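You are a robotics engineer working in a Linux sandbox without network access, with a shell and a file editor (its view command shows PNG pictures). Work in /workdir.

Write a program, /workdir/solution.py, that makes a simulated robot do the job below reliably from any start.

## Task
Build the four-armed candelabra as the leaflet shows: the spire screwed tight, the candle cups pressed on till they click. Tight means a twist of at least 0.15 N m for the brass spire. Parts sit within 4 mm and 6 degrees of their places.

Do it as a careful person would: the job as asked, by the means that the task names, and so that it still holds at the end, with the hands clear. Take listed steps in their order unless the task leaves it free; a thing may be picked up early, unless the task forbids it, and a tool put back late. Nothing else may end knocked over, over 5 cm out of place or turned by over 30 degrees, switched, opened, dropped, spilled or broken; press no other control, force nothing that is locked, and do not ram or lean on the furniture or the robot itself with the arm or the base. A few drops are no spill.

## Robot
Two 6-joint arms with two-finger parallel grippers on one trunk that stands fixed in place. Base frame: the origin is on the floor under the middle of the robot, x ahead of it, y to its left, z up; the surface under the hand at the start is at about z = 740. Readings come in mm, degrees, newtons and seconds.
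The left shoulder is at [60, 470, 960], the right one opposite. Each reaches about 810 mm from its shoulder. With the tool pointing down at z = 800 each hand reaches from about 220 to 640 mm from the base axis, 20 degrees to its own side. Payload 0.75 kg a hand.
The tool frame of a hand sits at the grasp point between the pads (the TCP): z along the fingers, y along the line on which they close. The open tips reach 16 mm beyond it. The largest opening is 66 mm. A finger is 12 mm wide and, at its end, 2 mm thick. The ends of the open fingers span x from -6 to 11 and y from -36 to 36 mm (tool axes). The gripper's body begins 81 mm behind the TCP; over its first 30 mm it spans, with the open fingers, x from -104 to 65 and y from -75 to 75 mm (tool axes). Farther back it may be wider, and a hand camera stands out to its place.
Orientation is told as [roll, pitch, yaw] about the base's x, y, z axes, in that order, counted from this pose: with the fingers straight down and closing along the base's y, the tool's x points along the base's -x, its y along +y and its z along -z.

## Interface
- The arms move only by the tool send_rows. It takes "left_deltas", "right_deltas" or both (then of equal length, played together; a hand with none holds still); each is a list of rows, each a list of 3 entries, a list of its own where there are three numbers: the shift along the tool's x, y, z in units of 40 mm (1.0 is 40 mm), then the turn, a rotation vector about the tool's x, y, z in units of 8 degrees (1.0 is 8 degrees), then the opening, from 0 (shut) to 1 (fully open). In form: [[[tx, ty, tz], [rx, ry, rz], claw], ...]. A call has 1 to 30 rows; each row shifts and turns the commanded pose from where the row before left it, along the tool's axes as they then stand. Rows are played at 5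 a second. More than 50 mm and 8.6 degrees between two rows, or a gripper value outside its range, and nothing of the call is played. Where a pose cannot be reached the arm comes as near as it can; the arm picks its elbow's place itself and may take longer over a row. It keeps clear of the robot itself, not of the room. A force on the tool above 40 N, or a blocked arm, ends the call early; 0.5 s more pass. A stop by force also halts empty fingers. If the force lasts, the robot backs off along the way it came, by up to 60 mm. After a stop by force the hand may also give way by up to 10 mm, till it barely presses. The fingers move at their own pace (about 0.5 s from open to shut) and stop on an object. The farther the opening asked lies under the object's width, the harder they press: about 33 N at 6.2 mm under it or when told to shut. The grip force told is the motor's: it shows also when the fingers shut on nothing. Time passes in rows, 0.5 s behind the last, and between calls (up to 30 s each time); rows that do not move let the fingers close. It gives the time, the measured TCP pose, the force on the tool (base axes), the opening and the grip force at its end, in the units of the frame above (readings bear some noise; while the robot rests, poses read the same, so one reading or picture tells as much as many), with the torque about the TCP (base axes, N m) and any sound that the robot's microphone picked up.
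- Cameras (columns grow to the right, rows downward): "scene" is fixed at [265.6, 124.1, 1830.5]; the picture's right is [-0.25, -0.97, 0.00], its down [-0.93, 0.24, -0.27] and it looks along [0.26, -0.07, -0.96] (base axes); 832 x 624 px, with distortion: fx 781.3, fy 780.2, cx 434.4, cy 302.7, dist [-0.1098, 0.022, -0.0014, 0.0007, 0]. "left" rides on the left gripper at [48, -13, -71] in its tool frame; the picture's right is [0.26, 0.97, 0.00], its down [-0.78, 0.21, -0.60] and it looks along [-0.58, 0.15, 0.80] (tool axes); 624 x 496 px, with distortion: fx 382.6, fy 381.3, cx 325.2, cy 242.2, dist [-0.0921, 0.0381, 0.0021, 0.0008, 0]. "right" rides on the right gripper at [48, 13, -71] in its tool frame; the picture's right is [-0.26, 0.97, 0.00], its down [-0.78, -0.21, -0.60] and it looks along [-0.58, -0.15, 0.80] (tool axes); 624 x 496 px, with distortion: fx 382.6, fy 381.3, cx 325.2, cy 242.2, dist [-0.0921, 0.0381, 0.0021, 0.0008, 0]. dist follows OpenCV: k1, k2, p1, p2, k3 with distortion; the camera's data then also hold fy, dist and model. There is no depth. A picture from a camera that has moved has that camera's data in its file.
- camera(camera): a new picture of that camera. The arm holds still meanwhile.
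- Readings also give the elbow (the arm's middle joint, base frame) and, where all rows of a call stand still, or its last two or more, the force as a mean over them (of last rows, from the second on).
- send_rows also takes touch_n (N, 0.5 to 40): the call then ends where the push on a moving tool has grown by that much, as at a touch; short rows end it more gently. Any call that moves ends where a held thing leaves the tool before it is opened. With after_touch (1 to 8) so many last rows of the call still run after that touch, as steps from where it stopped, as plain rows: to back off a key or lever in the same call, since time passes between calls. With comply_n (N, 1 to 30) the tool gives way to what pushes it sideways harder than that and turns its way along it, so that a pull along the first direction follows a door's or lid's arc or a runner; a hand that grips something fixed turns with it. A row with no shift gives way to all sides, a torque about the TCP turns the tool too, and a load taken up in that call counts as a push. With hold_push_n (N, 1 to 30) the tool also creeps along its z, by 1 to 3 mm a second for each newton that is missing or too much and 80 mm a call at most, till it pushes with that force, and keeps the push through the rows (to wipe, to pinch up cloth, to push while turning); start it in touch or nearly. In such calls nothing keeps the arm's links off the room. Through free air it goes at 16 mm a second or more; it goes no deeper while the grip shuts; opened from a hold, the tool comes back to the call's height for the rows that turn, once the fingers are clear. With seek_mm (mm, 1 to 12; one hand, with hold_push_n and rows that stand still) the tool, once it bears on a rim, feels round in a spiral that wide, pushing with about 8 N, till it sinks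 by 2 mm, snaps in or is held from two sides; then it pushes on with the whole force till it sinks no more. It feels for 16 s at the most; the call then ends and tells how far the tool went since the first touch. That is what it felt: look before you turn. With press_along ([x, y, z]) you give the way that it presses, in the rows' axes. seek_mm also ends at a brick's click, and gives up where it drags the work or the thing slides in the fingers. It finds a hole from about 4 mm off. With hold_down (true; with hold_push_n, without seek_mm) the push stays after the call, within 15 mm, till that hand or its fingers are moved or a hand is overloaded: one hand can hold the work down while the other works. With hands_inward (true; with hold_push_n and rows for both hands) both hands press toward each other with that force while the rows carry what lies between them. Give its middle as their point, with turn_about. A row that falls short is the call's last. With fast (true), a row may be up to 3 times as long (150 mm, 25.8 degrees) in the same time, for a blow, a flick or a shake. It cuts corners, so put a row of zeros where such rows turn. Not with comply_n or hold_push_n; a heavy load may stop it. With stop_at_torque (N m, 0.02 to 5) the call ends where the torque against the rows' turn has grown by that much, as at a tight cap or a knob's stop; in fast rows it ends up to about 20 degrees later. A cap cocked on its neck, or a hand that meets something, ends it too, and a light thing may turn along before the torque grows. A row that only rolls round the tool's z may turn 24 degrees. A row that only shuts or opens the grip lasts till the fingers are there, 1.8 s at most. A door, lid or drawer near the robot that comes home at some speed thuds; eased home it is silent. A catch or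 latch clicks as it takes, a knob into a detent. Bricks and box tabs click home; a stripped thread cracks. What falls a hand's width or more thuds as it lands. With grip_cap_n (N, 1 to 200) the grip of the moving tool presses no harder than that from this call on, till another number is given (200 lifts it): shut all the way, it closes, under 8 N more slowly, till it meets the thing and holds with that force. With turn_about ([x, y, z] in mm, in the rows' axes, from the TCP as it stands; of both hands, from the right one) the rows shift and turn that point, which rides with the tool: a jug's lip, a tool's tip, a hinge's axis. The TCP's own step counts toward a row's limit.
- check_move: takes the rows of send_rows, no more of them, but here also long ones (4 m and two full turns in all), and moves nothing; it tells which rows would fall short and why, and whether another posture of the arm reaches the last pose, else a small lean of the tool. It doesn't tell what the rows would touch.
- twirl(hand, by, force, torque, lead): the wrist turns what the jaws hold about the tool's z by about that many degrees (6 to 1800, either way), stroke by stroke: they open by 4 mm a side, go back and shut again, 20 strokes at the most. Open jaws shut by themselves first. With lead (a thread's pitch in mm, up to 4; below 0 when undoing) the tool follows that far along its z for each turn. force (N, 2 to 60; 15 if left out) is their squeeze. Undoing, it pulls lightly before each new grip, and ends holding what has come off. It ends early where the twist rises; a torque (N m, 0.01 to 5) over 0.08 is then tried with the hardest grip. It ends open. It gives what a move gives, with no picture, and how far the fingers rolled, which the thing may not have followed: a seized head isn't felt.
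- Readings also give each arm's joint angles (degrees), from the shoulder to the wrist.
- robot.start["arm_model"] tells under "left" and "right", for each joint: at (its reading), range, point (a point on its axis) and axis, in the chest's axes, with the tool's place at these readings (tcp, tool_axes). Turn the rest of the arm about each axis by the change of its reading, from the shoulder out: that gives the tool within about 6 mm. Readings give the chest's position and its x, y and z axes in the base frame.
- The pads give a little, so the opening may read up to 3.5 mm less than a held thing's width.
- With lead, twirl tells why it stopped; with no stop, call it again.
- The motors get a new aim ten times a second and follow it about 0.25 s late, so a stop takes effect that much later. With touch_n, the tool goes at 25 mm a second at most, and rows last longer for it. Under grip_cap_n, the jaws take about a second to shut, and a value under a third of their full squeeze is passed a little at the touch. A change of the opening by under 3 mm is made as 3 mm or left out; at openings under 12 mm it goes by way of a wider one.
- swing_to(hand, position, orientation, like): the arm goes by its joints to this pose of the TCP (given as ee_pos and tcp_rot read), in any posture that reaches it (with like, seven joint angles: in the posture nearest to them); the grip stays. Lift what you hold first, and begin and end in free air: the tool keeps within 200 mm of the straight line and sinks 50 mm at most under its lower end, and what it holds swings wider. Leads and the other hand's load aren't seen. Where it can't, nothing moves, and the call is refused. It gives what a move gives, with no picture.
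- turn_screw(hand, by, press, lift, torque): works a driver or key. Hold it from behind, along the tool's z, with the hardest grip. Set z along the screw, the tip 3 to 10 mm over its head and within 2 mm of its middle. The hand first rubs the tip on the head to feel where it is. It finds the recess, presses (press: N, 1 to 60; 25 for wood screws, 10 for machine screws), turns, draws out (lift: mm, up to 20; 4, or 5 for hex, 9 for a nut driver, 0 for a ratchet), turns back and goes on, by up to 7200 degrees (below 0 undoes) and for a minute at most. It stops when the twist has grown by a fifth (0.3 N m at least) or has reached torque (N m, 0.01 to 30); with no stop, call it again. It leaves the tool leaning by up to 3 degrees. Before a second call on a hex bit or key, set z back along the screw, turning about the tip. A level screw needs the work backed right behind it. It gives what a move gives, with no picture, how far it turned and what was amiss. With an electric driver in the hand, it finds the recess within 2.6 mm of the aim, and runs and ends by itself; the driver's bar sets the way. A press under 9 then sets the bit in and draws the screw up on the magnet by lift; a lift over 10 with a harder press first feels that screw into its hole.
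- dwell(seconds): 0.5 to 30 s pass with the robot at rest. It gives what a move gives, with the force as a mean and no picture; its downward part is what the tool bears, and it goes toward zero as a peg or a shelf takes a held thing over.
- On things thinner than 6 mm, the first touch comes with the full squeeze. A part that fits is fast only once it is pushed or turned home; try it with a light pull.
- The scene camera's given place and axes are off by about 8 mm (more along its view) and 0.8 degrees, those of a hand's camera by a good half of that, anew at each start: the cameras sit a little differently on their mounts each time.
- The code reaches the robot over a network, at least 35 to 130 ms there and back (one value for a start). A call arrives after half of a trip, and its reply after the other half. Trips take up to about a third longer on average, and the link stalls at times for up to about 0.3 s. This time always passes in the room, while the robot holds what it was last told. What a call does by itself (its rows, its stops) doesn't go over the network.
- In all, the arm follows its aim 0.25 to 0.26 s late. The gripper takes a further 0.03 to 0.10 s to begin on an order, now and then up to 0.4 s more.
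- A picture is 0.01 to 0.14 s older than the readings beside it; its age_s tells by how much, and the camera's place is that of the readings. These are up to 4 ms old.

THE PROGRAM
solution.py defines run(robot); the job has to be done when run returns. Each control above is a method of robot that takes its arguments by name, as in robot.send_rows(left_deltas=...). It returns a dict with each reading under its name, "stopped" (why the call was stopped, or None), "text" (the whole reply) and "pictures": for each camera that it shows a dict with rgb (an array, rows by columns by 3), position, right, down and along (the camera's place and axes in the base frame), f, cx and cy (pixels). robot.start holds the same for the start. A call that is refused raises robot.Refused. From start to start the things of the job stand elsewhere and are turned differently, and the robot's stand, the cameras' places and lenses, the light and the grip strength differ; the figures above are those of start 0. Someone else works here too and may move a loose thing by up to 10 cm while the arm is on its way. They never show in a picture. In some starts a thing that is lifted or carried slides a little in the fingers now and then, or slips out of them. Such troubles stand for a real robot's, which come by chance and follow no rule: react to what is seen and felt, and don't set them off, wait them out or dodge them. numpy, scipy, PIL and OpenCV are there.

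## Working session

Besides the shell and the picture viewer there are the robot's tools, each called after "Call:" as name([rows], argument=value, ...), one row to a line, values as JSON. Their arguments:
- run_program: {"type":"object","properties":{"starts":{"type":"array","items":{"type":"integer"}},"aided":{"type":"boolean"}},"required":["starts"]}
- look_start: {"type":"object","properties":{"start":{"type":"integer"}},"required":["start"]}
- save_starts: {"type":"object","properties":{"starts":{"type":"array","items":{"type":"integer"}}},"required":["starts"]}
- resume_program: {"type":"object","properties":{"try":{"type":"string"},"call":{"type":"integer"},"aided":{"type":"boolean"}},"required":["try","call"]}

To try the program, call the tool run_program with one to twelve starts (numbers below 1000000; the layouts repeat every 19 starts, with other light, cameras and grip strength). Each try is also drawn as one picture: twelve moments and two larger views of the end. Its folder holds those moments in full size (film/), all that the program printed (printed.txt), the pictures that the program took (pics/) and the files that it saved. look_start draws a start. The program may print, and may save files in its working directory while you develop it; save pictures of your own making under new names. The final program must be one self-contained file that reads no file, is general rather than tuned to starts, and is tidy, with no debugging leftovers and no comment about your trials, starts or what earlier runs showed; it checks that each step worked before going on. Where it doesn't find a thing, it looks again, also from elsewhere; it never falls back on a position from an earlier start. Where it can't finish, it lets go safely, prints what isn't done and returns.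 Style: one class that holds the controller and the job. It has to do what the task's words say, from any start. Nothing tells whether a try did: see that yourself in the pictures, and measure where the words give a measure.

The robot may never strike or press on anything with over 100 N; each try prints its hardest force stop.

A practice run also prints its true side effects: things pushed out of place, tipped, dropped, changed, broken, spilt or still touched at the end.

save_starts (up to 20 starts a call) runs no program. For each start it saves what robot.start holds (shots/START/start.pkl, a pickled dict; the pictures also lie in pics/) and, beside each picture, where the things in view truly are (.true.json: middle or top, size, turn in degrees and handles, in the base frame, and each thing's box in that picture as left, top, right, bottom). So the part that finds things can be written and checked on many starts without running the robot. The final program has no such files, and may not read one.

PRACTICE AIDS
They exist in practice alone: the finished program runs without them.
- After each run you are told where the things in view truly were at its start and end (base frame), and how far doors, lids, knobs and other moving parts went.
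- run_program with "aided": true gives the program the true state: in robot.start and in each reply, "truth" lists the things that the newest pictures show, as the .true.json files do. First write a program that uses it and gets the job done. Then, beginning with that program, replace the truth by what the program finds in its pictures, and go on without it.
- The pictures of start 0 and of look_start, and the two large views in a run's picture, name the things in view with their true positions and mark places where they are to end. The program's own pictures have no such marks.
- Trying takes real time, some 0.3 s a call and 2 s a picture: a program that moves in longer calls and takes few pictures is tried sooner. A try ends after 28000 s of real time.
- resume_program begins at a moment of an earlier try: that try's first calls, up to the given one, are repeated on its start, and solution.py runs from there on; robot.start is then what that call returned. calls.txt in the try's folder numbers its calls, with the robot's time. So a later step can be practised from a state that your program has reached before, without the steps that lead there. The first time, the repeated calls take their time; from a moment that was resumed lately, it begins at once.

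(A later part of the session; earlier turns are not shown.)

Call:
run_program(starts=[237,238,239,240])

```text
start 237: the program ran to its end; ended at 1573 s after 892 calls; force stops 0; side effects: none; picture: runs/046_start237/film.png
truly, at the start (base frame, mm): candelabra foot middle [455.0, -37.0, 845.0], turned -7.0 degrees; baluster stem middle [593.0, 330.0, 785.0], turned -124.0 degrees; four-way hub middle [606.0, 231.0, 772.0], turned -45.0 degrees; copper knop middle [618.0, 107.0, 769.0], turned -44.0 degrees; scroll arm middle [452.0, 342.0, 757.0], turned -70.0 degrees; drip pan middle [451.0, -194.0, 765.0], turned -90.0 degrees; scroll arm middle [388.0, 248.0, 778.0], turned -8.0 degrees; drip pan middle [451.0, -284.0, 765.0], turned -90.0 degrees; scroll arm middle [446.0, 106.0, 760.0], turned 162.0 degrees; drip pan middle [536.0, -194.0, 765.0], turned -90.0 degrees; scroll arm middle [484.0, 171.0, 794.0], turned 180.0 degrees; drip pan middle [536.0, -284.0, 765.0], turned -90.0 degrees; brass spire middle [591.0, 61.0, 762.0], turned -135.0 degrees; candle cup middle [627.0, -184.0, 765.0], turned -3.0 degrees; candle cup middle [598.0, -75.0, 765.0], turned 59.0 degrees; candle cup middle [646.0, -390.0, 753.0], turned -165.0 degrees
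truly, at the end (base frame, mm): candelabra foot middle [332.0, 14.0, 833.0], turned -6.0 degrees; baluster stem middle [332.0, 14.0, 807.0], turned -165.0 degrees; four-way hub middle [332.0, 14.0, 860.0], turned -94.0 degrees; copper knop middle [332.0, 14.0, 897.0], turned -129.0 degrees; scroll arm middle [336.0, 80.0, 875.0], turned 86.0 degrees; drip pan middle [231.0, 21.0, 893.0], turned -123.0 degrees; scroll arm middle [266.0, 18.0, 875.0], turned 176.0 degrees; drip pan middle [326.0, -88.0, 893.0], turned -161.0 degrees; scroll arm middle [398.0, 9.0, 875.0], turned -4.0 degrees; drip pan middle [339.0, 115.0, 893.0], turned -139.0 degrees; scroll arm middle [328.0, -52.0, 875.0], turned -94.0 degrees; drip pan middle [433.0, 7.0, 893.0], turned -146.0 degrees; brass spire middle [332.0, 14.0, 943.0], turned -52.0 degrees; candle cup middle [434.0, 7.0, 917.0], turned -84.0 degrees; candle cup middle [338.0, 114.0, 917.0], turned -111.0 degrees; candle cup middle [230.0, 21.0, 917.0], turned -68.0 degrees
The candelabra is built.

start 238: the program ran to its end; ended at 2224 s after 1161 calls; force stops 0; side effects: none; picture: runs/046_start238/film.png
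truly, at the start (base frame, mm): candelabra foot middle [388.0, -98.0, 842.0], turned -122.0 degrees; baluster stem middle [328.0, 184.0, 758.0], turned 110.0 degrees; four-way hub middle [606.0, 131.0, 772.0], turned -45.0 degrees; copper knop middle [531.0, 18.0, 769.0], turned -97.0 degrees; scroll arm middle [437.0, 300.0, 748.0], turned -106.0 degrees; drip pan middle [451.0, -294.0, 765.0], turned -90.0 degrees; scroll arm middle [483.0, 171.0, 794.0], turned 180.0 degrees; drip pan middle [451.0, -384.0, 765.0], turned -90.0 degrees; scroll arm middle [583.0, 277.0, 754.0], turned -51.0 degrees; drip pan middle [536.0, -294.0, 765.0], turned -90.0 degrees; scroll arm middle [442.0, 108.0, 760.0], turned -97.0 degrees; drip pan middle [536.0, -384.0, 765.0], turned -90.0 degrees; brass spire middle [599.0, -173.0, 763.0], turned 176.0 degrees; candle cup middle [620.0, 29.0, 764.0], turned 85.0 degrees; candle cup middle [534.0, -67.0, 765.0], turned -120.0 degrees; candle cup middle [393.0, -238.0, 757.0], turned -131.0 degrees
truly, at the end (base frame, mm): candelabra foot middle [326.0, 2.0, 833.0], turned -92.0 degrees; baluster stem middle [326.0, 2.0, 807.0], turned 69.0 degrees; four-way hub middle [326.0, 2.0, 860.0], turned -93.0 degrees; copper knop middle [326.0, 2.0, 897.0], turned -143.0 degrees; scroll arm middle [329.0, 68.0, 875.0], turned 87.0 degrees; drip pan middle [224.0, 7.0, 893.0], turned -143.0 degrees; scroll arm middle [392.0, -1.0, 875.0], turned -3.0 degrees; drip pan middle [321.0, -100.0, 893.0], turned -99.0 degrees; scroll arm middle [260.0, 5.0, 875.0], turned 177.0 degrees; drip pan middle [331.0, 104.0, 893.0], turned -141.0 degrees; scroll arm middle [323.0, -64.0, 875.0], turned -93.0 degrees; drip pan middle [428.0,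 -2.0, 893.0], turned -161.0 degrees; brass spire middle [326.0, 2.0, 943.0], turned 109.0 degrees; candle cup middle [321.0, -100.0, 917.0], turned 0.0 degrees; candle cup middle [224.0, 7.0, 917.0], turned -84.0 degrees; candle cup middle [331.0, 104.0, 917.0], turned 93.0 degrees
Setback: the spire has slipped out
Setback: the cup has slipped out
The candelabra is built.

start 239: the program ran to its end; ended at 2222 s after 1224 calls; force stops 0; side effects: none; picture: runs/046_start239/film.png
truly, at the start (base frame, mm): candelabra foot middle [452.0, -170.0, 845.0], turned -95.0 degrees; baluster stem middle [744.0, 316.0, 758.0], turned -109.0 degrees; four-way hub middle [606.0, 131.0, 772.0], turned -45.0 degrees; copper knop middle [565.0, -107.0, 769.0], turned -31.0 degrees; scroll arm middle [515.0, 299.0, 748.0], turned -145.0 degrees; drip pan middle [451.0, -294.0, 765.0], turned -90.0 degrees; scroll arm middle [448.0, 149.0, 760.0], turned 95.0 degrees; drip pan middle [451.0, -384.0, 765.0], turned -90.0 degrees; scroll arm middle [539.0, -49.0, 760.0], turned 143.0 degrees; drip pan middle [536.0, -294.0, 765.0], turned -90.0 degrees; scroll arm middle [450.0, 60.0, 760.0], turned -156.0 degrees; drip pan middle [536.0, -384.0, 765.0], turned -90.0 degrees; brass spire middle [667.0, -57.0, 752.0], turned 27.0 degrees; candle cup middle [643.0, -72.0, 764.0], turned 141.0 degrees; candle cup middle [690.0, -92.0, 752.0], turned 103.0 degrees; candle cup middle [616.0, -364.0, 771.0], turned -90.0 degrees
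truly, at the end (base frame, mm): candelabra foot middle [319.0, 5.0, 833.0], turned -95.0 degrees; baluster stem middle [320.0, 5.0, 807.0], turned 88.0 degrees; four-way hub middle [319.0, 5.0, 860.0], turned -95.0 degrees; copper knop middle [320.0, 5.0, 897.0], turned -8.0 degrees; scroll arm middle [385.0, -1.0, 875.0], turned -5.0 degrees; drip pan middle [219.0, 14.0, 893.0], turned 136.0 degrees; scroll arm middle [254.0, 11.0, 875.0], turned 175.0 degrees; drip pan middle [311.0, -96.0, 893.0], turned -164.0 degrees; scroll arm middle [314.0, -61.0, 875.0], turned -95.0 degrees; drip pan middle [328.0, 106.0, 893.0], turned 35.0 degrees; scroll arm middle [325.0, 71.0, 875.0], turned 85.0 degrees; drip pan middle [421.0, -3.0, 893.0], turned -165.0 degrees; brass spire middle [319.0, 5.0, 943.0], turned -156.0 degrees; candle cup middle [329.0, 106.0, 918.0], turned 68.0 degrees; candle cup middle [311.0, -97.0, 917.0], turned -115.0 degrees; candle cup middle [421.0, -4.0, 917.0], turned 65.0 degrees
Setback: the arm has shifted in the fingers
Setback: the arm has shifted in the fingers
Setback: the cup has shifted in the fingers
Setback: the cup has slipped out
The candelabra is built.

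start 240: the program ran to its end; ended at 2123 s after 1099 calls; force stops 0; side effects: none; picture: runs/046_start240/film.png
truly, at the start (base frame, mm): candelabra foot middle [436.0, 34.0, 845.0], turned 74.0 degrees; baluster stem middle [423.0, 419.0, 759.0], turned -6.0 degrees; four-way hub middle [606.0, 231.0, 772.0], turned -45.0 degrees; copper knop middle [635.0, 29.0, 769.0], turned -121.0 degrees; scroll arm middle [414.0, 307.0, 757.0], turned -25.0 degrees; drip pan middle [451.0, -194.0, 765.0], turned -90.0 degrees; scroll arm middle [578.0, 342.0, 755.0], turned 76.0 degrees; drip pan middle [451.0, -284.0, 765.0], turned -90.0 degrees; scroll arm middle [483.0, 221.0, 794.0], turned -180.0 degrees; drip pan middle [536.0, -194.0, 765.0], turned -90.0 degrees; scroll arm middle [483.0, 171.0, 794.0], turned -180.0 degrees; drip pan middle [536.0, -284.0, 765.0], turned -90.0 degrees; brass spire middle [580.0, 93.0, 762.0], turned -132.0 degrees; candle cup middle [562.0, 34.0, 765.0], turned -104.0 degrees; candle cup middle [541.0, -126.0, 765.0], turned 82.0 degrees; candle cup middle [611.0, -312.0, 765.0], turned -73.0 degrees
truly, at the end (base frame, mm): candelabra foot middle [324.0, 7.0, 833.0], turned 85.0 degrees; baluster stem middle [324.0, 7.0, 807.0], turned 135.0 degrees; four-way hub middle [324.0, 6.0, 860.0], turned -95.0 degrees; copper knop middle [324.0, 7.0, 897.0], turned 155.0 degrees; scroll arm middle [258.0, 12.0, 875.0], turned 175.0 degrees; drip pan middle [223.0, 15.0, 893.0], turned 137.0 degrees; scroll arm middle [330.0, 72.0, 875.0], turned 85.0 degrees; drip pan middle [315.0, -94.0, 893.0], turned 159.0 degrees; scroll arm middle [390.0, 1.0, 875.0], turned -5.0 degrees; drip pan middle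 [332.0, 107.0, 893.0], turned -136.0 degrees; scroll arm middle [318.0, -60.0, 875.0], turned -95.0 degrees; drip pan middle [425.0, -2.0, 893.0], turned -162.0 degrees; brass spire middle [324.0, 7.0, 943.0], turned -104.0 degrees; candle cup middle [332.0, 108.0, 917.0], turned 51.0 degrees; candle cup middle [222.0, 15.0, 917.0], turned -123.0 degrees; candle cup middle [426.0, -3.0, 917.0], turned -94.0 degrees
Setback: the arm has shifted in the fingers
The candelabra is built.
```

```bash
cd /workdir; for r in runs/046*; do echo == $r; cat $r/printed.txt; done
```

```text
== runs/046_start237
The candelabra is built.
== runs/046_start238
Setback: the spire has slipped out
Setback: the cup has slipped out
The candelabra is built.
== runs/046_start239
Setback: the arm has shifted in the fingers
Setback: the arm has shifted in the fingers
Setback: the cup has shifted in the fingers
Setback: the cup has slipped out
The candelabra is built.
== runs/046_start240
Setback: the arm has shifted in the fingers
The candelabra is built.
```

```bash
cd /workdir; ps aux --sort=-%cpu | head -5; for r in runs/043* runs/046*; do echo $r $(stat -c '%y' $r/solution.py | cut -c12-19) $(ls -t $r/pics | tail -1 | xargs -I{} stat -c '%y' $r/pics/{} | cut -c12-19) $(stat -c '%y' $r/film.png | cut -c12-19) $(wc -l < $r/calls.txt) $(ls $r/pics | grep -c png); done; ls runs/046_start237/film; python - <<'EOF'
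import cv2,glob,numpy as np
ims=[cv2.imread(f) for f in sorted(glob.glob('runs/046*/film.png'))]
print(ims[0].shape)
EOF
```

```text
USER       PID %CPU %MEM    VSZ   RSS TTY      STAT START   TIME COMMAND
root         1  0.5  0.3  69068 16104 ?        S<Ll Dec25   7:42 /process_api --firecracker-init --addr 0.0.0.0:2024 --max-ws-buffer-size 32768 --block-local-connections --log-vsock-port 5002 --control-vsock-port 5001 --listen-vsock-port 2024 --tcp-readiness-only --auth-required
root      9576  0.4  0.0      0     0 ?        I    05:40   3:22 [kdamond.0]
root     18002  0.0  0.0      0     0 ?        I    17:27   0:01 [kworker/0:1-virtio_vsock]
runs/043_start227 15:58:38 00:00:00 00:00:00 1078 366
runs/043_start228 15:59:36 00:00:00 00:00:00 934 301
runs/043_start229 15:58:42 00:00:00 00:00:00 1054 341
runs/043_start230 15:58:42 00:00:00 00:00:00 1042 350
runs/043_start231 15:59:07 00:00:00 00:00:00 1049 348
runs/043_start232 15:59:08 00:00:00 00:00:00 951 326
runs/043_start233 15:59:05 00:00:00 00:00:00 1114 412
runs/043_start234 15:59:11 00:00:00 00:00:00 1389 495
runs/043_start235 15:58:41 00:00:00 00:00:00 1067 336
runs/043_start236 15:59:34 00:00:00 00:00:00 1069 373
runs/046_start237 17:27:52 00:00:00 00:00:00 892 295
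runs/046_start238 17:27:53 00:00:00 00:00:00 1161 389
runs/046_start239 17:27:53 00:00:00 00:00:00 1224 408
runs/046_start240 17:27:53 00:00:00 00:00:00 1099 355
00_0s.png
01_43s.png
02_79s.png
03_190s.png
04_266s.png
05_375s.png
06_530s.png
07_736s.png
08_967s.png
09_1192s.png
10_1396s.png
11_1573s.png
(1000, 1280, 3)
```

Call:
run_program(starts=[241,242,243,244,245,246])

```text
start 241: the program ran to its end; ended at 1633 s after 914 calls; force stops 0; side effects: none; picture: runs/047_start241/film.png
truly, at the start (base frame, mm): candelabra foot middle [426.0, -46.0, 845.0], turned -112.0 degrees; baluster stem middle [565.0, 339.0, 785.0], turned 152.0 degrees; four-way hub middle [608.0, 228.0, 772.0], turned -47.0 degrees; copper knop middle [598.0, 129.0, 769.0], turned 48.0 degrees; scroll arm middle [462.0, 280.0, 760.0], turned 123.0 degrees; drip pan middle [440.0, -192.0, 765.0], turned -92.0 degrees; scroll arm middle [505.0, 87.0, 760.0], turned 153.0 degrees; drip pan middle [438.0, -282.0, 765.0], turned -92.0 degrees; scroll arm middle [485.0, 222.0, 794.0], turned 178.0 degrees; drip pan middle [525.0, -195.0, 765.0], turned -92.0 degrees; scroll arm middle [366.0, 202.0, 748.0], turned 74.0 degrees; drip pan middle [523.0, -285.0, 765.0], turned -92.0 degrees; brass spire middle [543.0, -126.0, 762.0], turned -69.0 degrees; candle cup middle [594.0, 27.0, 765.0], turned -89.0 degrees; candle cup middle [657.0, 25.0, 759.0], turned 55.0 degrees; candle cup middle [439.0, -384.0, 753.0], turned -121.0 degrees
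truly, at the end (base frame, mm): candelabra foot middle [324.0, 17.0, 833.0], turned -92.0 degrees; baluster stem middle [324.0, 16.0, 807.0], turned -30.0 degrees; four-way hub middle [324.0, 17.0, 860.0], turned -90.0 degrees; copper knop middle [324.0, 16.0, 897.0], turned -72.0 degrees; scroll arm middle [323.0, 83.0, 875.0], turned 90.0 degrees; drip pan middle [223.0, 16.0, 893.0], turned -116.0 degrees; scroll arm middle [390.0, 17.0, 875.0], turned 0.0 degrees; drip pan middle [324.0, -85.0, 893.0], turned -168.0 degrees; scroll arm middle [324.0, -49.0, 875.0], turned -90.0 degrees; drip pan middle [323.0, 119.0, 893.0], turned 12.0 degrees; scroll arm middle [258.0, 16.0, 875.0], turned -180.0 degrees; drip pan middle [426.0, 18.0, 893.0], turned 74.0 degrees; brass spire middle [324.0, 17.0, 943.0], turned 26.0 degrees; candle cup middle [323.0, 119.0, 917.0], turned 38.0 degrees; candle cup middle [325.0, -85.0, 917.0], turned 39.0 degrees; candle cup middle [222.0, 16.0, 917.0], turned -32.0 degrees
The candelabra is built.

start 242: the program ran to its end; ended at 1913 s after 1016 calls; force stops 0; side effects: none; picture: runs/047_start242/film.png
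truly, at the start (base frame, mm): candelabra foot middle [394.0, -5.0, 843.0], turned 100.0 degrees; baluster stem middle [718.0, 274.0, 758.0], turned 85.0 degrees; four-way hub middle [606.0, 181.0, 772.0], turned -45.0 degrees; copper knop middle [622.0, -48.0, 769.0], turned 17.0 degrees; scroll arm middle [588.0, 294.0, 758.0], turned -128.0 degrees; drip pan middle [451.0, -244.0, 765.0], turned -90.0 degrees; scroll arm middle [394.0, 210.0, 754.0], turned 19.0 degrees; drip pan middle [451.0, -334.0, 765.0], turned -90.0 degrees; scroll arm middle [483.0, 171.0, 794.0], turned 180.0 degrees; drip pan middle [536.0, -244.0, 765.0], turned -90.0 degrees; scroll arm middle [483.0, 121.0, 794.0], turned 180.0 degrees; drip pan middle [536.0, -334.0, 765.0], turned -90.0 degrees; brass spire middle [690.0, -201.0, 750.0], turned 85.0 degrees; candle cup middle [520.0, -145.0, 765.0], turned 113.0 degrees; candle cup middle [531.0, -81.0, 765.0], turned -162.0 degrees; candle cup middle [541.0, -431.0, 757.0], turned -98.0 degrees
truly, at the end (base frame, mm): candelabra foot middle [332.0, -3.0, 833.0], turned 86.0 degrees; baluster stem middle [332.0, -3.0, 807.0], turned 18.0 degrees; four-way hub middle [333.0, -3.0, 860.0], turned -96.0 degrees; copper knop middle [333.0, -3.0, 897.0], turned 119.0 degrees; scroll arm middle [267.0, 4.0, 875.0], turned 174.0 degrees; drip pan middle [232.0, 8.0, 893.0], turned 157.0 degrees; scroll arm middle [339.0, 63.0, 875.0], turned 84.0 degrees; drip pan middle [323.0, -103.0, 893.0], turned -164.0 degrees; scroll arm middle [398.0, -10.0, 875.0], turned -6.0 degrees; drip pan middle [343.0, 98.0, 893.0], turned -145.0 degrees; scroll arm middle [326.0, -69.0, 875.0], turned -96.0 degrees; drip pan middle [433.0, -13.0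, 893.0], turned -174.0 degrees; brass spire middle [332.0, -3.0, 943.0], turned 47.0 degrees; candle cup middle [231.0, 8.0, 917.0], turned -118.0 degrees; candle cup middle [434.0, -13.0, 917.0], turned -83.0 degrees; candle cup middle [343.0, 99.0, 917.0], turned -50.0 degrees
Setback: a straight move is out of reach
Setback: the arm has shifted in the fingers
The candelabra is built.

start 243: the program ran to its end; ended at 1816 s after 1012 calls; force stops 0; side effects: none; picture: runs/047_start243/film.png
truly, at the start (base frame, mm): candelabra foot middle [379.0, 24.0, 841.0], turned 78.0 degrees; baluster stem middle [663.0, 374.0, 773.0], turned -46.0 degrees; four-way hub middle [606.0, 231.0, 772.0], turned -45.0 degrees; copper knop middle [628.0, 15.0, 769.0], turned -11.0 degrees; scroll arm middle [507.0, 340.0, 760.0], turned 9.0 degrees; drip pan middle [451.0, -194.0, 765.0], turned -90.0 degrees; scroll arm middle [426.0, 285.0, 756.0], turned -156.0 degrees; drip pan middle [451.0, -284.0, 765.0], turned -90.0 degrees; scroll arm middle [484.0, 221.0, 794.0], turned 180.0 degrees; drip pan middle [536.0, -194.0, 765.0], turned -90.0 degrees; scroll arm middle [404.0, 307.0, 757.0], turned 180.0 degrees; drip pan middle [536.0, -284.0, 765.0], turned -90.0 degrees; brass spire middle [582.0, -47.0, 763.0], turned 127.0 degrees; candle cup middle [671.0, -255.0, 753.0], turned -118.0 degrees; candle cup middle [633.0, 112.0, 765.0], turned 64.0 degrees; candle cup middle [665.0, -369.0, 753.0], turned 73.0 degrees
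truly, at the end (base frame, mm): candelabra foot middle [330.0, 0.0, 833.0], turned 82.0 degrees; baluster stem middle [330.0, 0.0, 807.0], turned -105.0 degrees; four-way hub middle [330.0, 0.0, 860.0], turned -97.0 degrees; copper knop middle [330.0, 0.0, 897.0], turned -113.0 degrees; scroll arm middle [396.0, -8.0, 875.0], turned -7.0 degrees; drip pan middle [229.0, 12.0, 893.0], turned -102.0 degrees; scroll arm middle [338.0, 66.0, 875.0], turned 83.0 degrees; drip pan middle [318.0, -101.0, 893.0], turned -115.0 degrees; scroll arm middle [322.0, -65.0, 875.0], turned -97.0 degrees; drip pan middle [343.0, 102.0, 893.0], turned -137.0 degrees; scroll arm middle [264.0, 8.0, 875.0], turned 173.0 degrees; drip pan middle [431.0, -12.0, 893.0], turned -158.0 degrees; brass spire middle [330.0, 0.0, 943.0], turned 139.0 degrees; candle cup middle [228.0, 13.0, 917.0], turned 19.0 degrees; candle cup middle [342.0, 101.0, 917.0], turned 51.0 degrees; candle cup middle [432.0, -12.0, 917.0], turned 159.0 degrees
Setback: the arm does not go on
Setback: the cup has slipped out
The candelabra is built.

start 244: the program ran to its end; ended at 2220 s after 1205 calls; force stops 0; side effects: none; picture: runs/047_start244/film.png
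truly, at the start (base frame, mm): candelabra foot middle [448.0, -72.0, 845.0], turned 118.0 degrees; baluster stem middle [621.0, 238.0, 785.0], turned -91.0 degrees; four-way hub middle [614.0, 153.0, 772.0], turned -46.0 degrees; copper knop middle [601.0, -98.0, 769.0], turned 86.0 degrees; scroll arm middle [503.0, 309.0, 754.0], turned -37.0 degrees; drip pan middle [449.0, -268.0, 765.0], turned -91.0 degrees; scroll arm middle [468.0, 259.0, 758.0], turned -112.0 degrees; drip pan middle [446.0, -358.0, 765.0], turned -91.0 degrees; scroll arm middle [441.0, 93.0, 761.0], turned 167.0 degrees; drip pan middle [533.0, -270.0, 765.0], turned -91.0 degrees; scroll arm middle [460.0, 58.0, 760.0], turned 3.0 degrees; drip pan middle [531.0, -360.0, 765.0], turned -91.0 degrees; brass spire middle [640.0, -212.0, 763.0], turned -7.0 degrees; candle cup middle [622.0, -154.0, 765.0], turned 85.0 degrees; candle cup middle [613.0, -282.0, 771.0], turned -91.0 degrees; candle cup middle [430.0, -412.0, 765.0], turned 139.0 degrees
truly, at the end (base frame, mm): candelabra foot middle [332.0, 6.0, 833.0], turned 84.0 degrees; baluster stem middle [333.0, 5.0, 807.0], turned -137.0 degrees; four-way hub middle [332.0, 6.0, 860.0], turned -96.0 degrees; copper knop middle [333.0, 6.0, 897.0], turned -153.0 degrees; scroll arm middle [340.0, 72.0, 875.0], turned 84.0 degrees; drip pan middle [231.0, 17.0, 893.0], turned -139.0 degrees; scroll arm middle [398.0, -1.0, 875.0], turned -6.0 degrees; drip pan middle [322.0, -94.0, 893.0], turned -167.0 degrees; scroll arm middle [325.0, -60.0, 875.0], turned -96.0 degrees; drip pan middle [344.0, 108.0, 893.0], turned 22.0 degrees; scroll arm middle [267.0, 13.0, 875.0], turned 174.0 degrees; drip pan middle [433.0, -5.0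, 893.0], turned -137.0 degrees; brass spire middle [332.0, 6.0, 943.0], turned -173.0 degrees; candle cup middle [344.0, 107.0, 917.0], turned -110.0 degrees; candle cup middle [434.0, -5.0, 917.0], turned -87.0 degrees; candle cup middle [231.0, 17.0, 917.0], turned -41.0 degrees
Setback: the arm does not go on
Setback: the arm has shifted in the fingers
Setback: the arm has shifted in the fingers
The candelabra is built.

start 245: the program ran to its end; ended at 1990 s after 1059 calls; force stops 2, the hardest at 40 N; side effects: none; picture: runs/047_start245/film.png
truly, at the start (base frame, mm): candelabra foot middle [382.0, -43.0, 842.0], turned -139.0 degrees; baluster stem middle [488.0, 105.0, 785.0], turned 108.0 degrees; four-way hub middle [629.0, 318.0, 772.0], turned 92.0 degrees; copper knop middle [604.0, 25.0, 769.0], turned 129.0 degrees; scroll arm middle [479.0, 336.0, 757.0], turned -122.0 degrees; drip pan middle [441.0, -205.0, 765.0], turned -91.0 degrees; scroll arm middle [562.0, 295.0, 760.0], turned 98.0 degrees; drip pan middle [440.0, -295.0, 765.0], turned -91.0 degrees; scroll arm middle [431.0, 213.0, 759.0], turned 31.0 degrees; drip pan middle [526.0, -206.0, 765.0], turned -91.0 degrees; scroll arm middle [478.0, 160.0, 794.0], turned 179.0 degrees; drip pan middle [525.0, -295.0, 765.0], turned -91.0 degrees; brass spire middle [577.0, 181.0, 762.0], turned 60.0 degrees; candle cup middle [595.0, -85.0, 765.0], turned -72.0 degrees; candle cup middle [549.0, -1.0, 765.0], turned 95.0 degrees; candle cup middle [658.0, -303.0, 757.0], turned -9.0 degrees
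truly, at the end (base frame, mm): candelabra foot middle [317.0, 21.0, 833.0], turned -179.0 degrees; baluster stem middle [317.0, 21.0, 807.0], turned 146.0 degrees; four-way hub middle [317.0, 20.0, 860.0], turned 2.0 degrees; copper knop middle [317.0, 21.0, 897.0], turned 116.0 degrees; scroll arm middle [251.0, 19.0, 875.0], turned -178.0 degrees; drip pan middle [216.0, 18.0, 893.0], turned -144.0 degrees; scroll arm middle [383.0, 22.0, 875.0], turned 2.0 degrees; drip pan middle [319.0, -81.0, 893.0], turned -116.0 degrees; scroll arm middle [315.0, 87.0, 875.0], turned 92.0 degrees; drip pan middle [314.0, 122.0, 893.0], turned 34.0 degrees; scroll arm middle [319.0, -46.0, 875.0], turned -88.0 degrees; drip pan middle [419.0, 24.0, 893.0], turned 42.0 degrees; brass spire middle [317.0, 21.0, 943.0], turned -170.0 degrees; candle cup middle [319.0, -81.0, 917.0], turned 44.0 degrees; candle cup middle [314.0, 122.0, 917.0], turned -116.0 degrees; candle cup middle [419.0, 23.0, 917.0], turned -109.0 degrees
Setback: the arm has slipped out
Setback: the left arm was stopped: stopped in row 4 (left hand): the force on the tool passed its limit at 40 N (the readings are from after the stop); the commanded pose is now the measured one
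Setback: the left arm was stopped: stopped in row 5 (left hand): the force on the tool passed its limit at 40 N (the readings are from after the stop); the commanded pose is now the measured one
Setback: the arm has slipped out
The candelabra is built.

start 246: the program ran to its end; ended at 1930 s after 1032 calls; force stops 0; side effects: none; picture: runs/047_start246/film.png
truly, at the start (base frame, mm): candelabra foot middle [438.0, -92.0, 845.0], turned -153.0 degrees; baluster stem middle [594.0, 323.0, 773.0], turned 6.0 degrees; four-way hub middle [659.0, 219.0, 770.0], turned 176.0 degrees; copper knop middle [558.0, 96.0, 769.0], turned -15.0 degrees; scroll arm middle [487.0, 345.0, 748.0], turned -166.0 degrees; drip pan middle [451.0, -244.0, 765.0], turned -90.0 degrees; scroll arm middle [445.0, 47.0, 760.0], turned 137.0 degrees; drip pan middle [451.0, -334.0, 765.0], turned -90.0 degrees; scroll arm middle [483.0, 171.0, 794.0], turned 180.0 degrees; drip pan middle [536.0, -244.0, 765.0], turned -90.0 degrees; scroll arm middle [574.0, 198.0, 760.0], turned 106.0 degrees; drip pan middle [536.0, -334.0, 765.0], turned -90.0 degrees; brass spire middle [596.0, 33.0, 763.0], turned -140.0 degrees; candle cup middle [601.0, -170.0, 765.0], turned -47.0 degrees; candle cup middle [669.0, -213.0, 753.0], turned 65.0 degrees; candle cup middle [663.0, -314.0, 759.0], turned 15.0 degrees
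truly, at the end (base frame, mm): candelabra foot middle [324.0, 7.0, 833.0], turned 178.0 degrees; baluster stem middle [325.0, 7.0, 807.0], turned -25.0 degrees; four-way hub middle [324.0, 7.0, 860.0], turned 88.0 degrees; copper knop middle [325.0, 8.0, 897.0], turned -93.0 degrees; scroll arm middle [258.0, 9.0, 875.0], turned 178.0 degrees; drip pan middle [223.0, 10.0, 893.0], turned 154.0 degrees; scroll arm middle [327.0, 74.0, 875.0], turned 88.0 degrees; drip pan middle [322.0, -94.0, 893.0], turned -166.0 degrees; scroll arm middle [322.0, -59.0, 875.0], turned -92.0 degrees; drip pan middle [328.0, 109.0, 893.0], turned -41.0 degrees; scroll arm middle [391.0, 5.0, 875.0], turned -2.0 degrees; drip pan middle [427.0, 4.0, 893.0], turned -161.0 degrees; brass spire middle [324.0, 7.0, 943.0], turned -129.0 degrees; candle cup middle [328.0, 109.0, 917.0], turned -99.0 degrees; candle cup middle [321.0, -95.0, 917.0], turned 16.0 degrees; candle cup middle [222.0, 10.0, 917.0], turned -76.0 degrees
Setback: the pan has slipped out
The candelabra is built.
```

```bash
cd /workdir; cmp solution.py dev/clean_046.py && echo same; python - <<'EOF'
import cv2,glob,numpy as np
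fs=sorted(glob.glob('runs/046*/film.png')+glob.glob('runs/047*/film.png'))
print(fs)
EOF
```

```text
same
['runs/046_start237/film.png', 'runs/046_start238/film.png', 'runs/046_start239/film.png', 'runs/046_start240/film.png', 'runs/047_start241/film.png', 'runs/047_start242/film.png', 'runs/047_start243/film.png', 'runs/047_start244/film.png', 'runs/047_start245/film.png', 'runs/047_start246/film.png']
```

View /workdir/runs/046_start237/film.png

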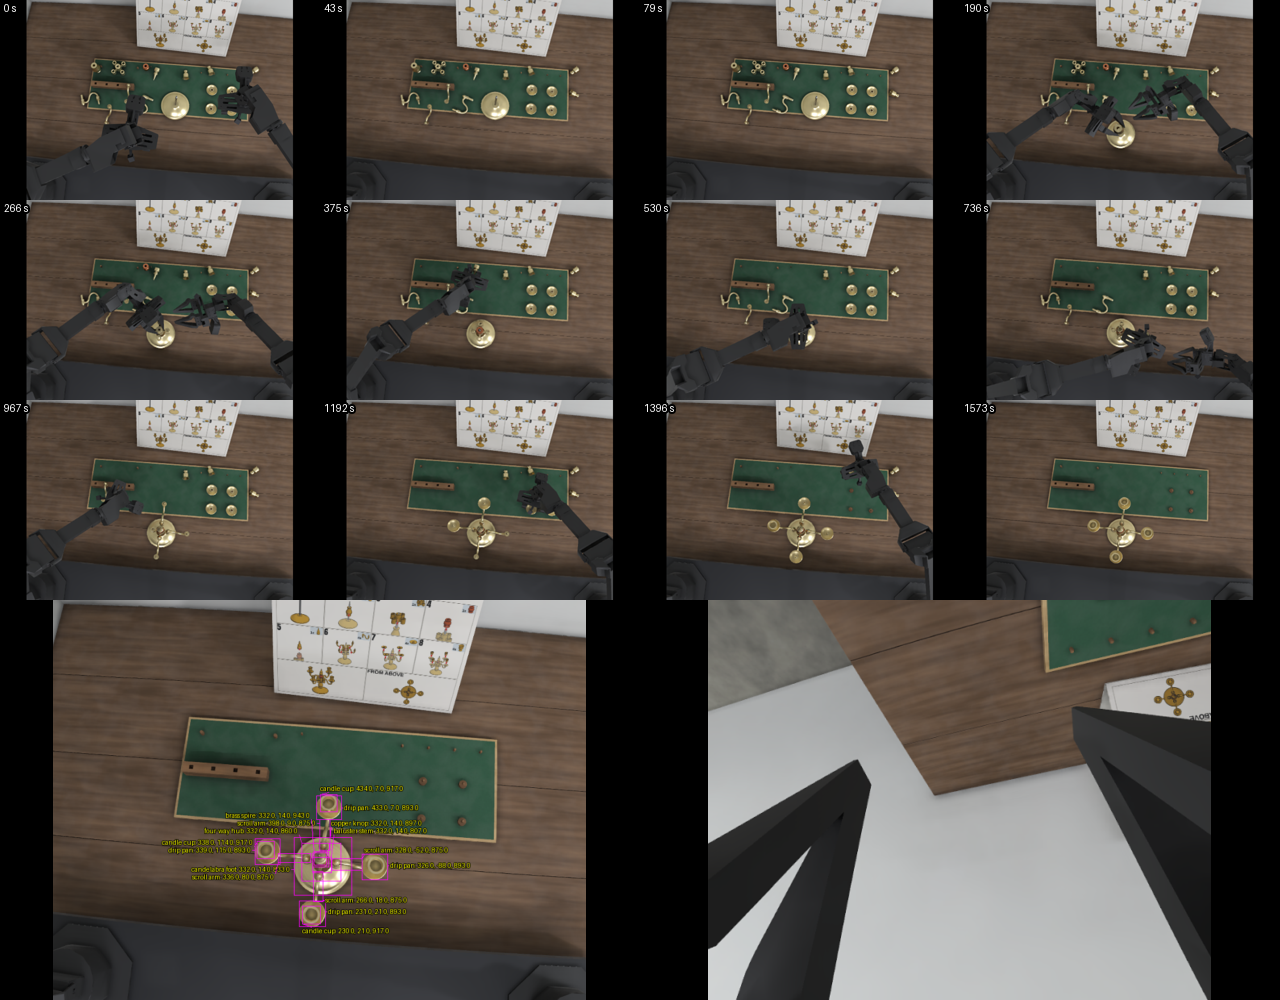

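```bash
cd /workdir; python - <<'EOF'
import cv2,glob,numpy as np
tiles=[]
for r in sorted(glob.glob('runs/046*')+glob.glob('runs/047*')):
    im=cv2.imread(sorted(glob.glob(r+'/film/*.png'))[-1]); h,w=im.shape[:2]; s=w/832
    c=im[int(270*s):int(550*s),int(280*s):int(580*s)]; c=cv2.resize(c,(390,364),interpolation=cv2.INTER_CUBIC)
    cv2.putText(c,r[-3:],(5,22),0,.8,(255,255,255),2); tiles.append(c)
tiles+=[np.zeros_like(tiles[0])]*2
cv2.imwrite('view/ends.png',np.vstack([np.hstack(tiles[i:i+4]) for i in (0,4,8)]))
EOF
for r in runs/046* runs/047*; do echo $r $(grep -ci "click\|snap" $r/calls.txt); done; head -c 600 runs/047_start245/calls.txt
```

```text
runs/046_start237 0
runs/046_start238 0
runs/046_start239 0
runs/046_start240 0
runs/047_start241 0
runs/047_start242 0
runs/047_start243 0
runs/047_start244 0
runs/047_start245 0
runs/047_start246 0
1 0.8 s swing_to
2 3.8 s send_rows
3 4.7 s swing_to
4 7.9 s send_rows
5 10.1 s send_rows
6 10.2 s camera
7 15.1 s send_rows
8 15.2 s camera
9 17.6 s send_rows
10 17.7 s camera
11 20.6 s send_rows
12 20.6 s camera
13 23.7 s send_rows
14 23.8 s camera
15 29.6 s send_rows
16 29.7 s camera
17 30.6 s swing_to
18 32.8 s send_rows
19 32.9 s camera
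20 36.1 s send_rows
21 36.2 s camera
22 39.3 s send_rows
23 39.4 s camera
24 44.4 s send_rows
25 46.7 s send_rows
26 46.8 s camera
27 51.6 s send_rows
28 51.7 s camera
29 54.1 s send_rows
30 54.2 s camera
31 57.1 s send_rows
32 57.2 s camera
33 60.2 s send_
```

View /workdir/view/ends.png

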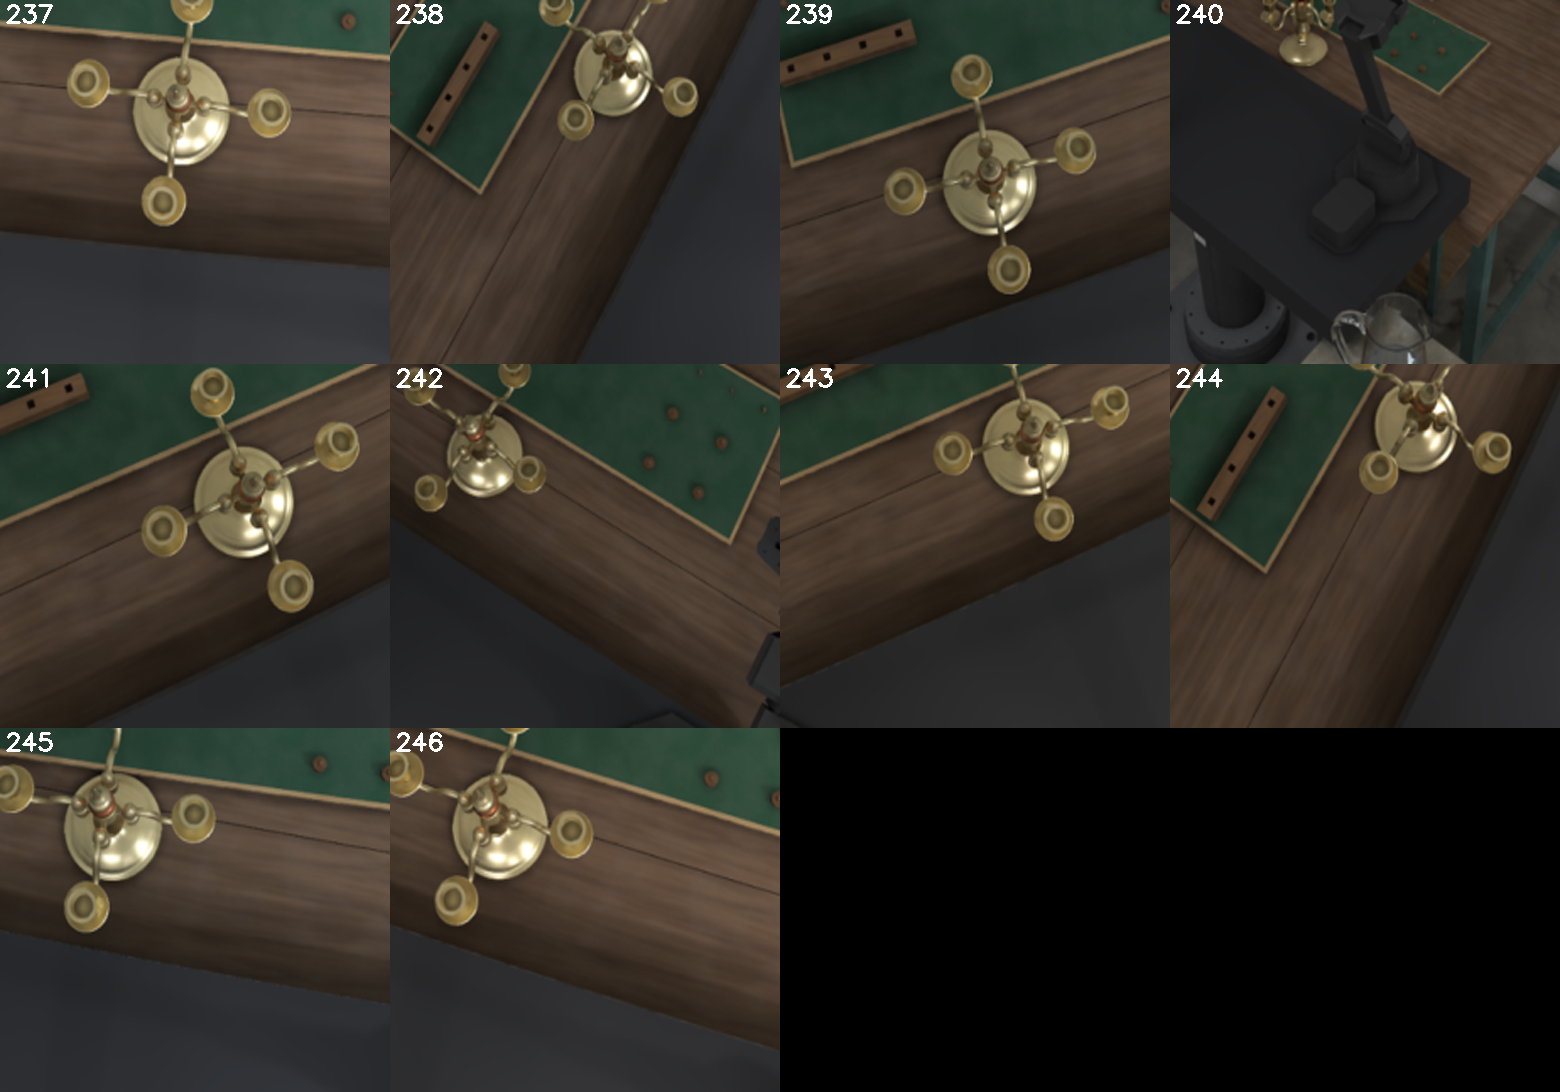

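```bash
cd /workdir; python - <<'EOF'
import cv2,glob,numpy as np
tiles=[]
mid={237:(180,105),238:(225,55),239:(210,175),240:(130,5),241:(250,130),242:(85,65),243:(250,70),244:(255,45),245:(103,75),246:(100,75)}
for r in sorted(glob.glob('runs/046*')+glob.glob('runs/047*')):
    im=cv2.imread(sorted(glob.glob(r+'/film/*.png'))[-1]); s=im.shape[1]/832; n=int(r[-3:]); x,y=mid[n]
    c=cv2.getRectSubPix(im,(int((120 if n==240 else 230)*s),)*2,((280+x/1.3)*s,(270+y/1.3)*s)); c=cv2.resize(c,(390,390),interpolation=cv2.INTER_CUBIC)
    cv2.putText(c,r[-3:],(5,22),0,.8,(255,255,255),2); tiles.append(c)
tiles+=[np.zeros_like(tiles[0])]*2
cv2.imwrite('view/ends2.png',np.vstack([np.hstack(tiles[i:i+4]) for i in (0,4,8)]))
EOF
cmp solution.py runs/047_start246/solution.py && echo same_as_tried
```

```text
same_as_tried
```

View /workdir/view/ends2.png

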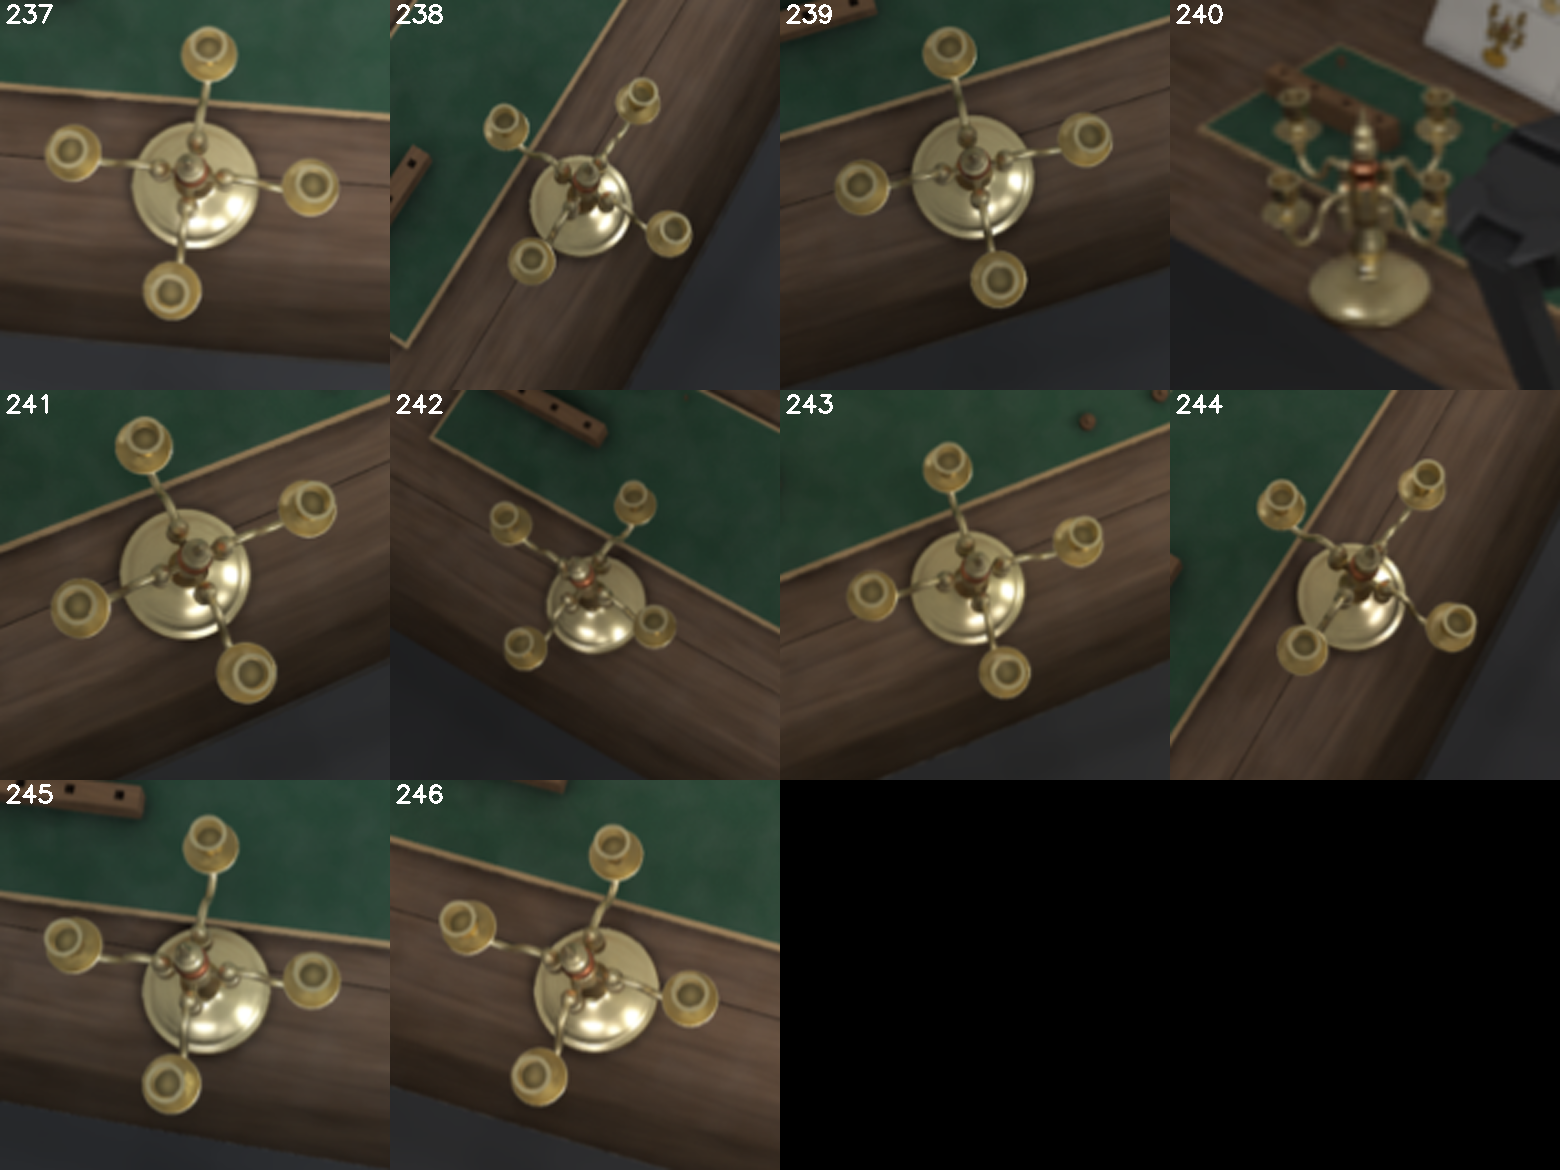

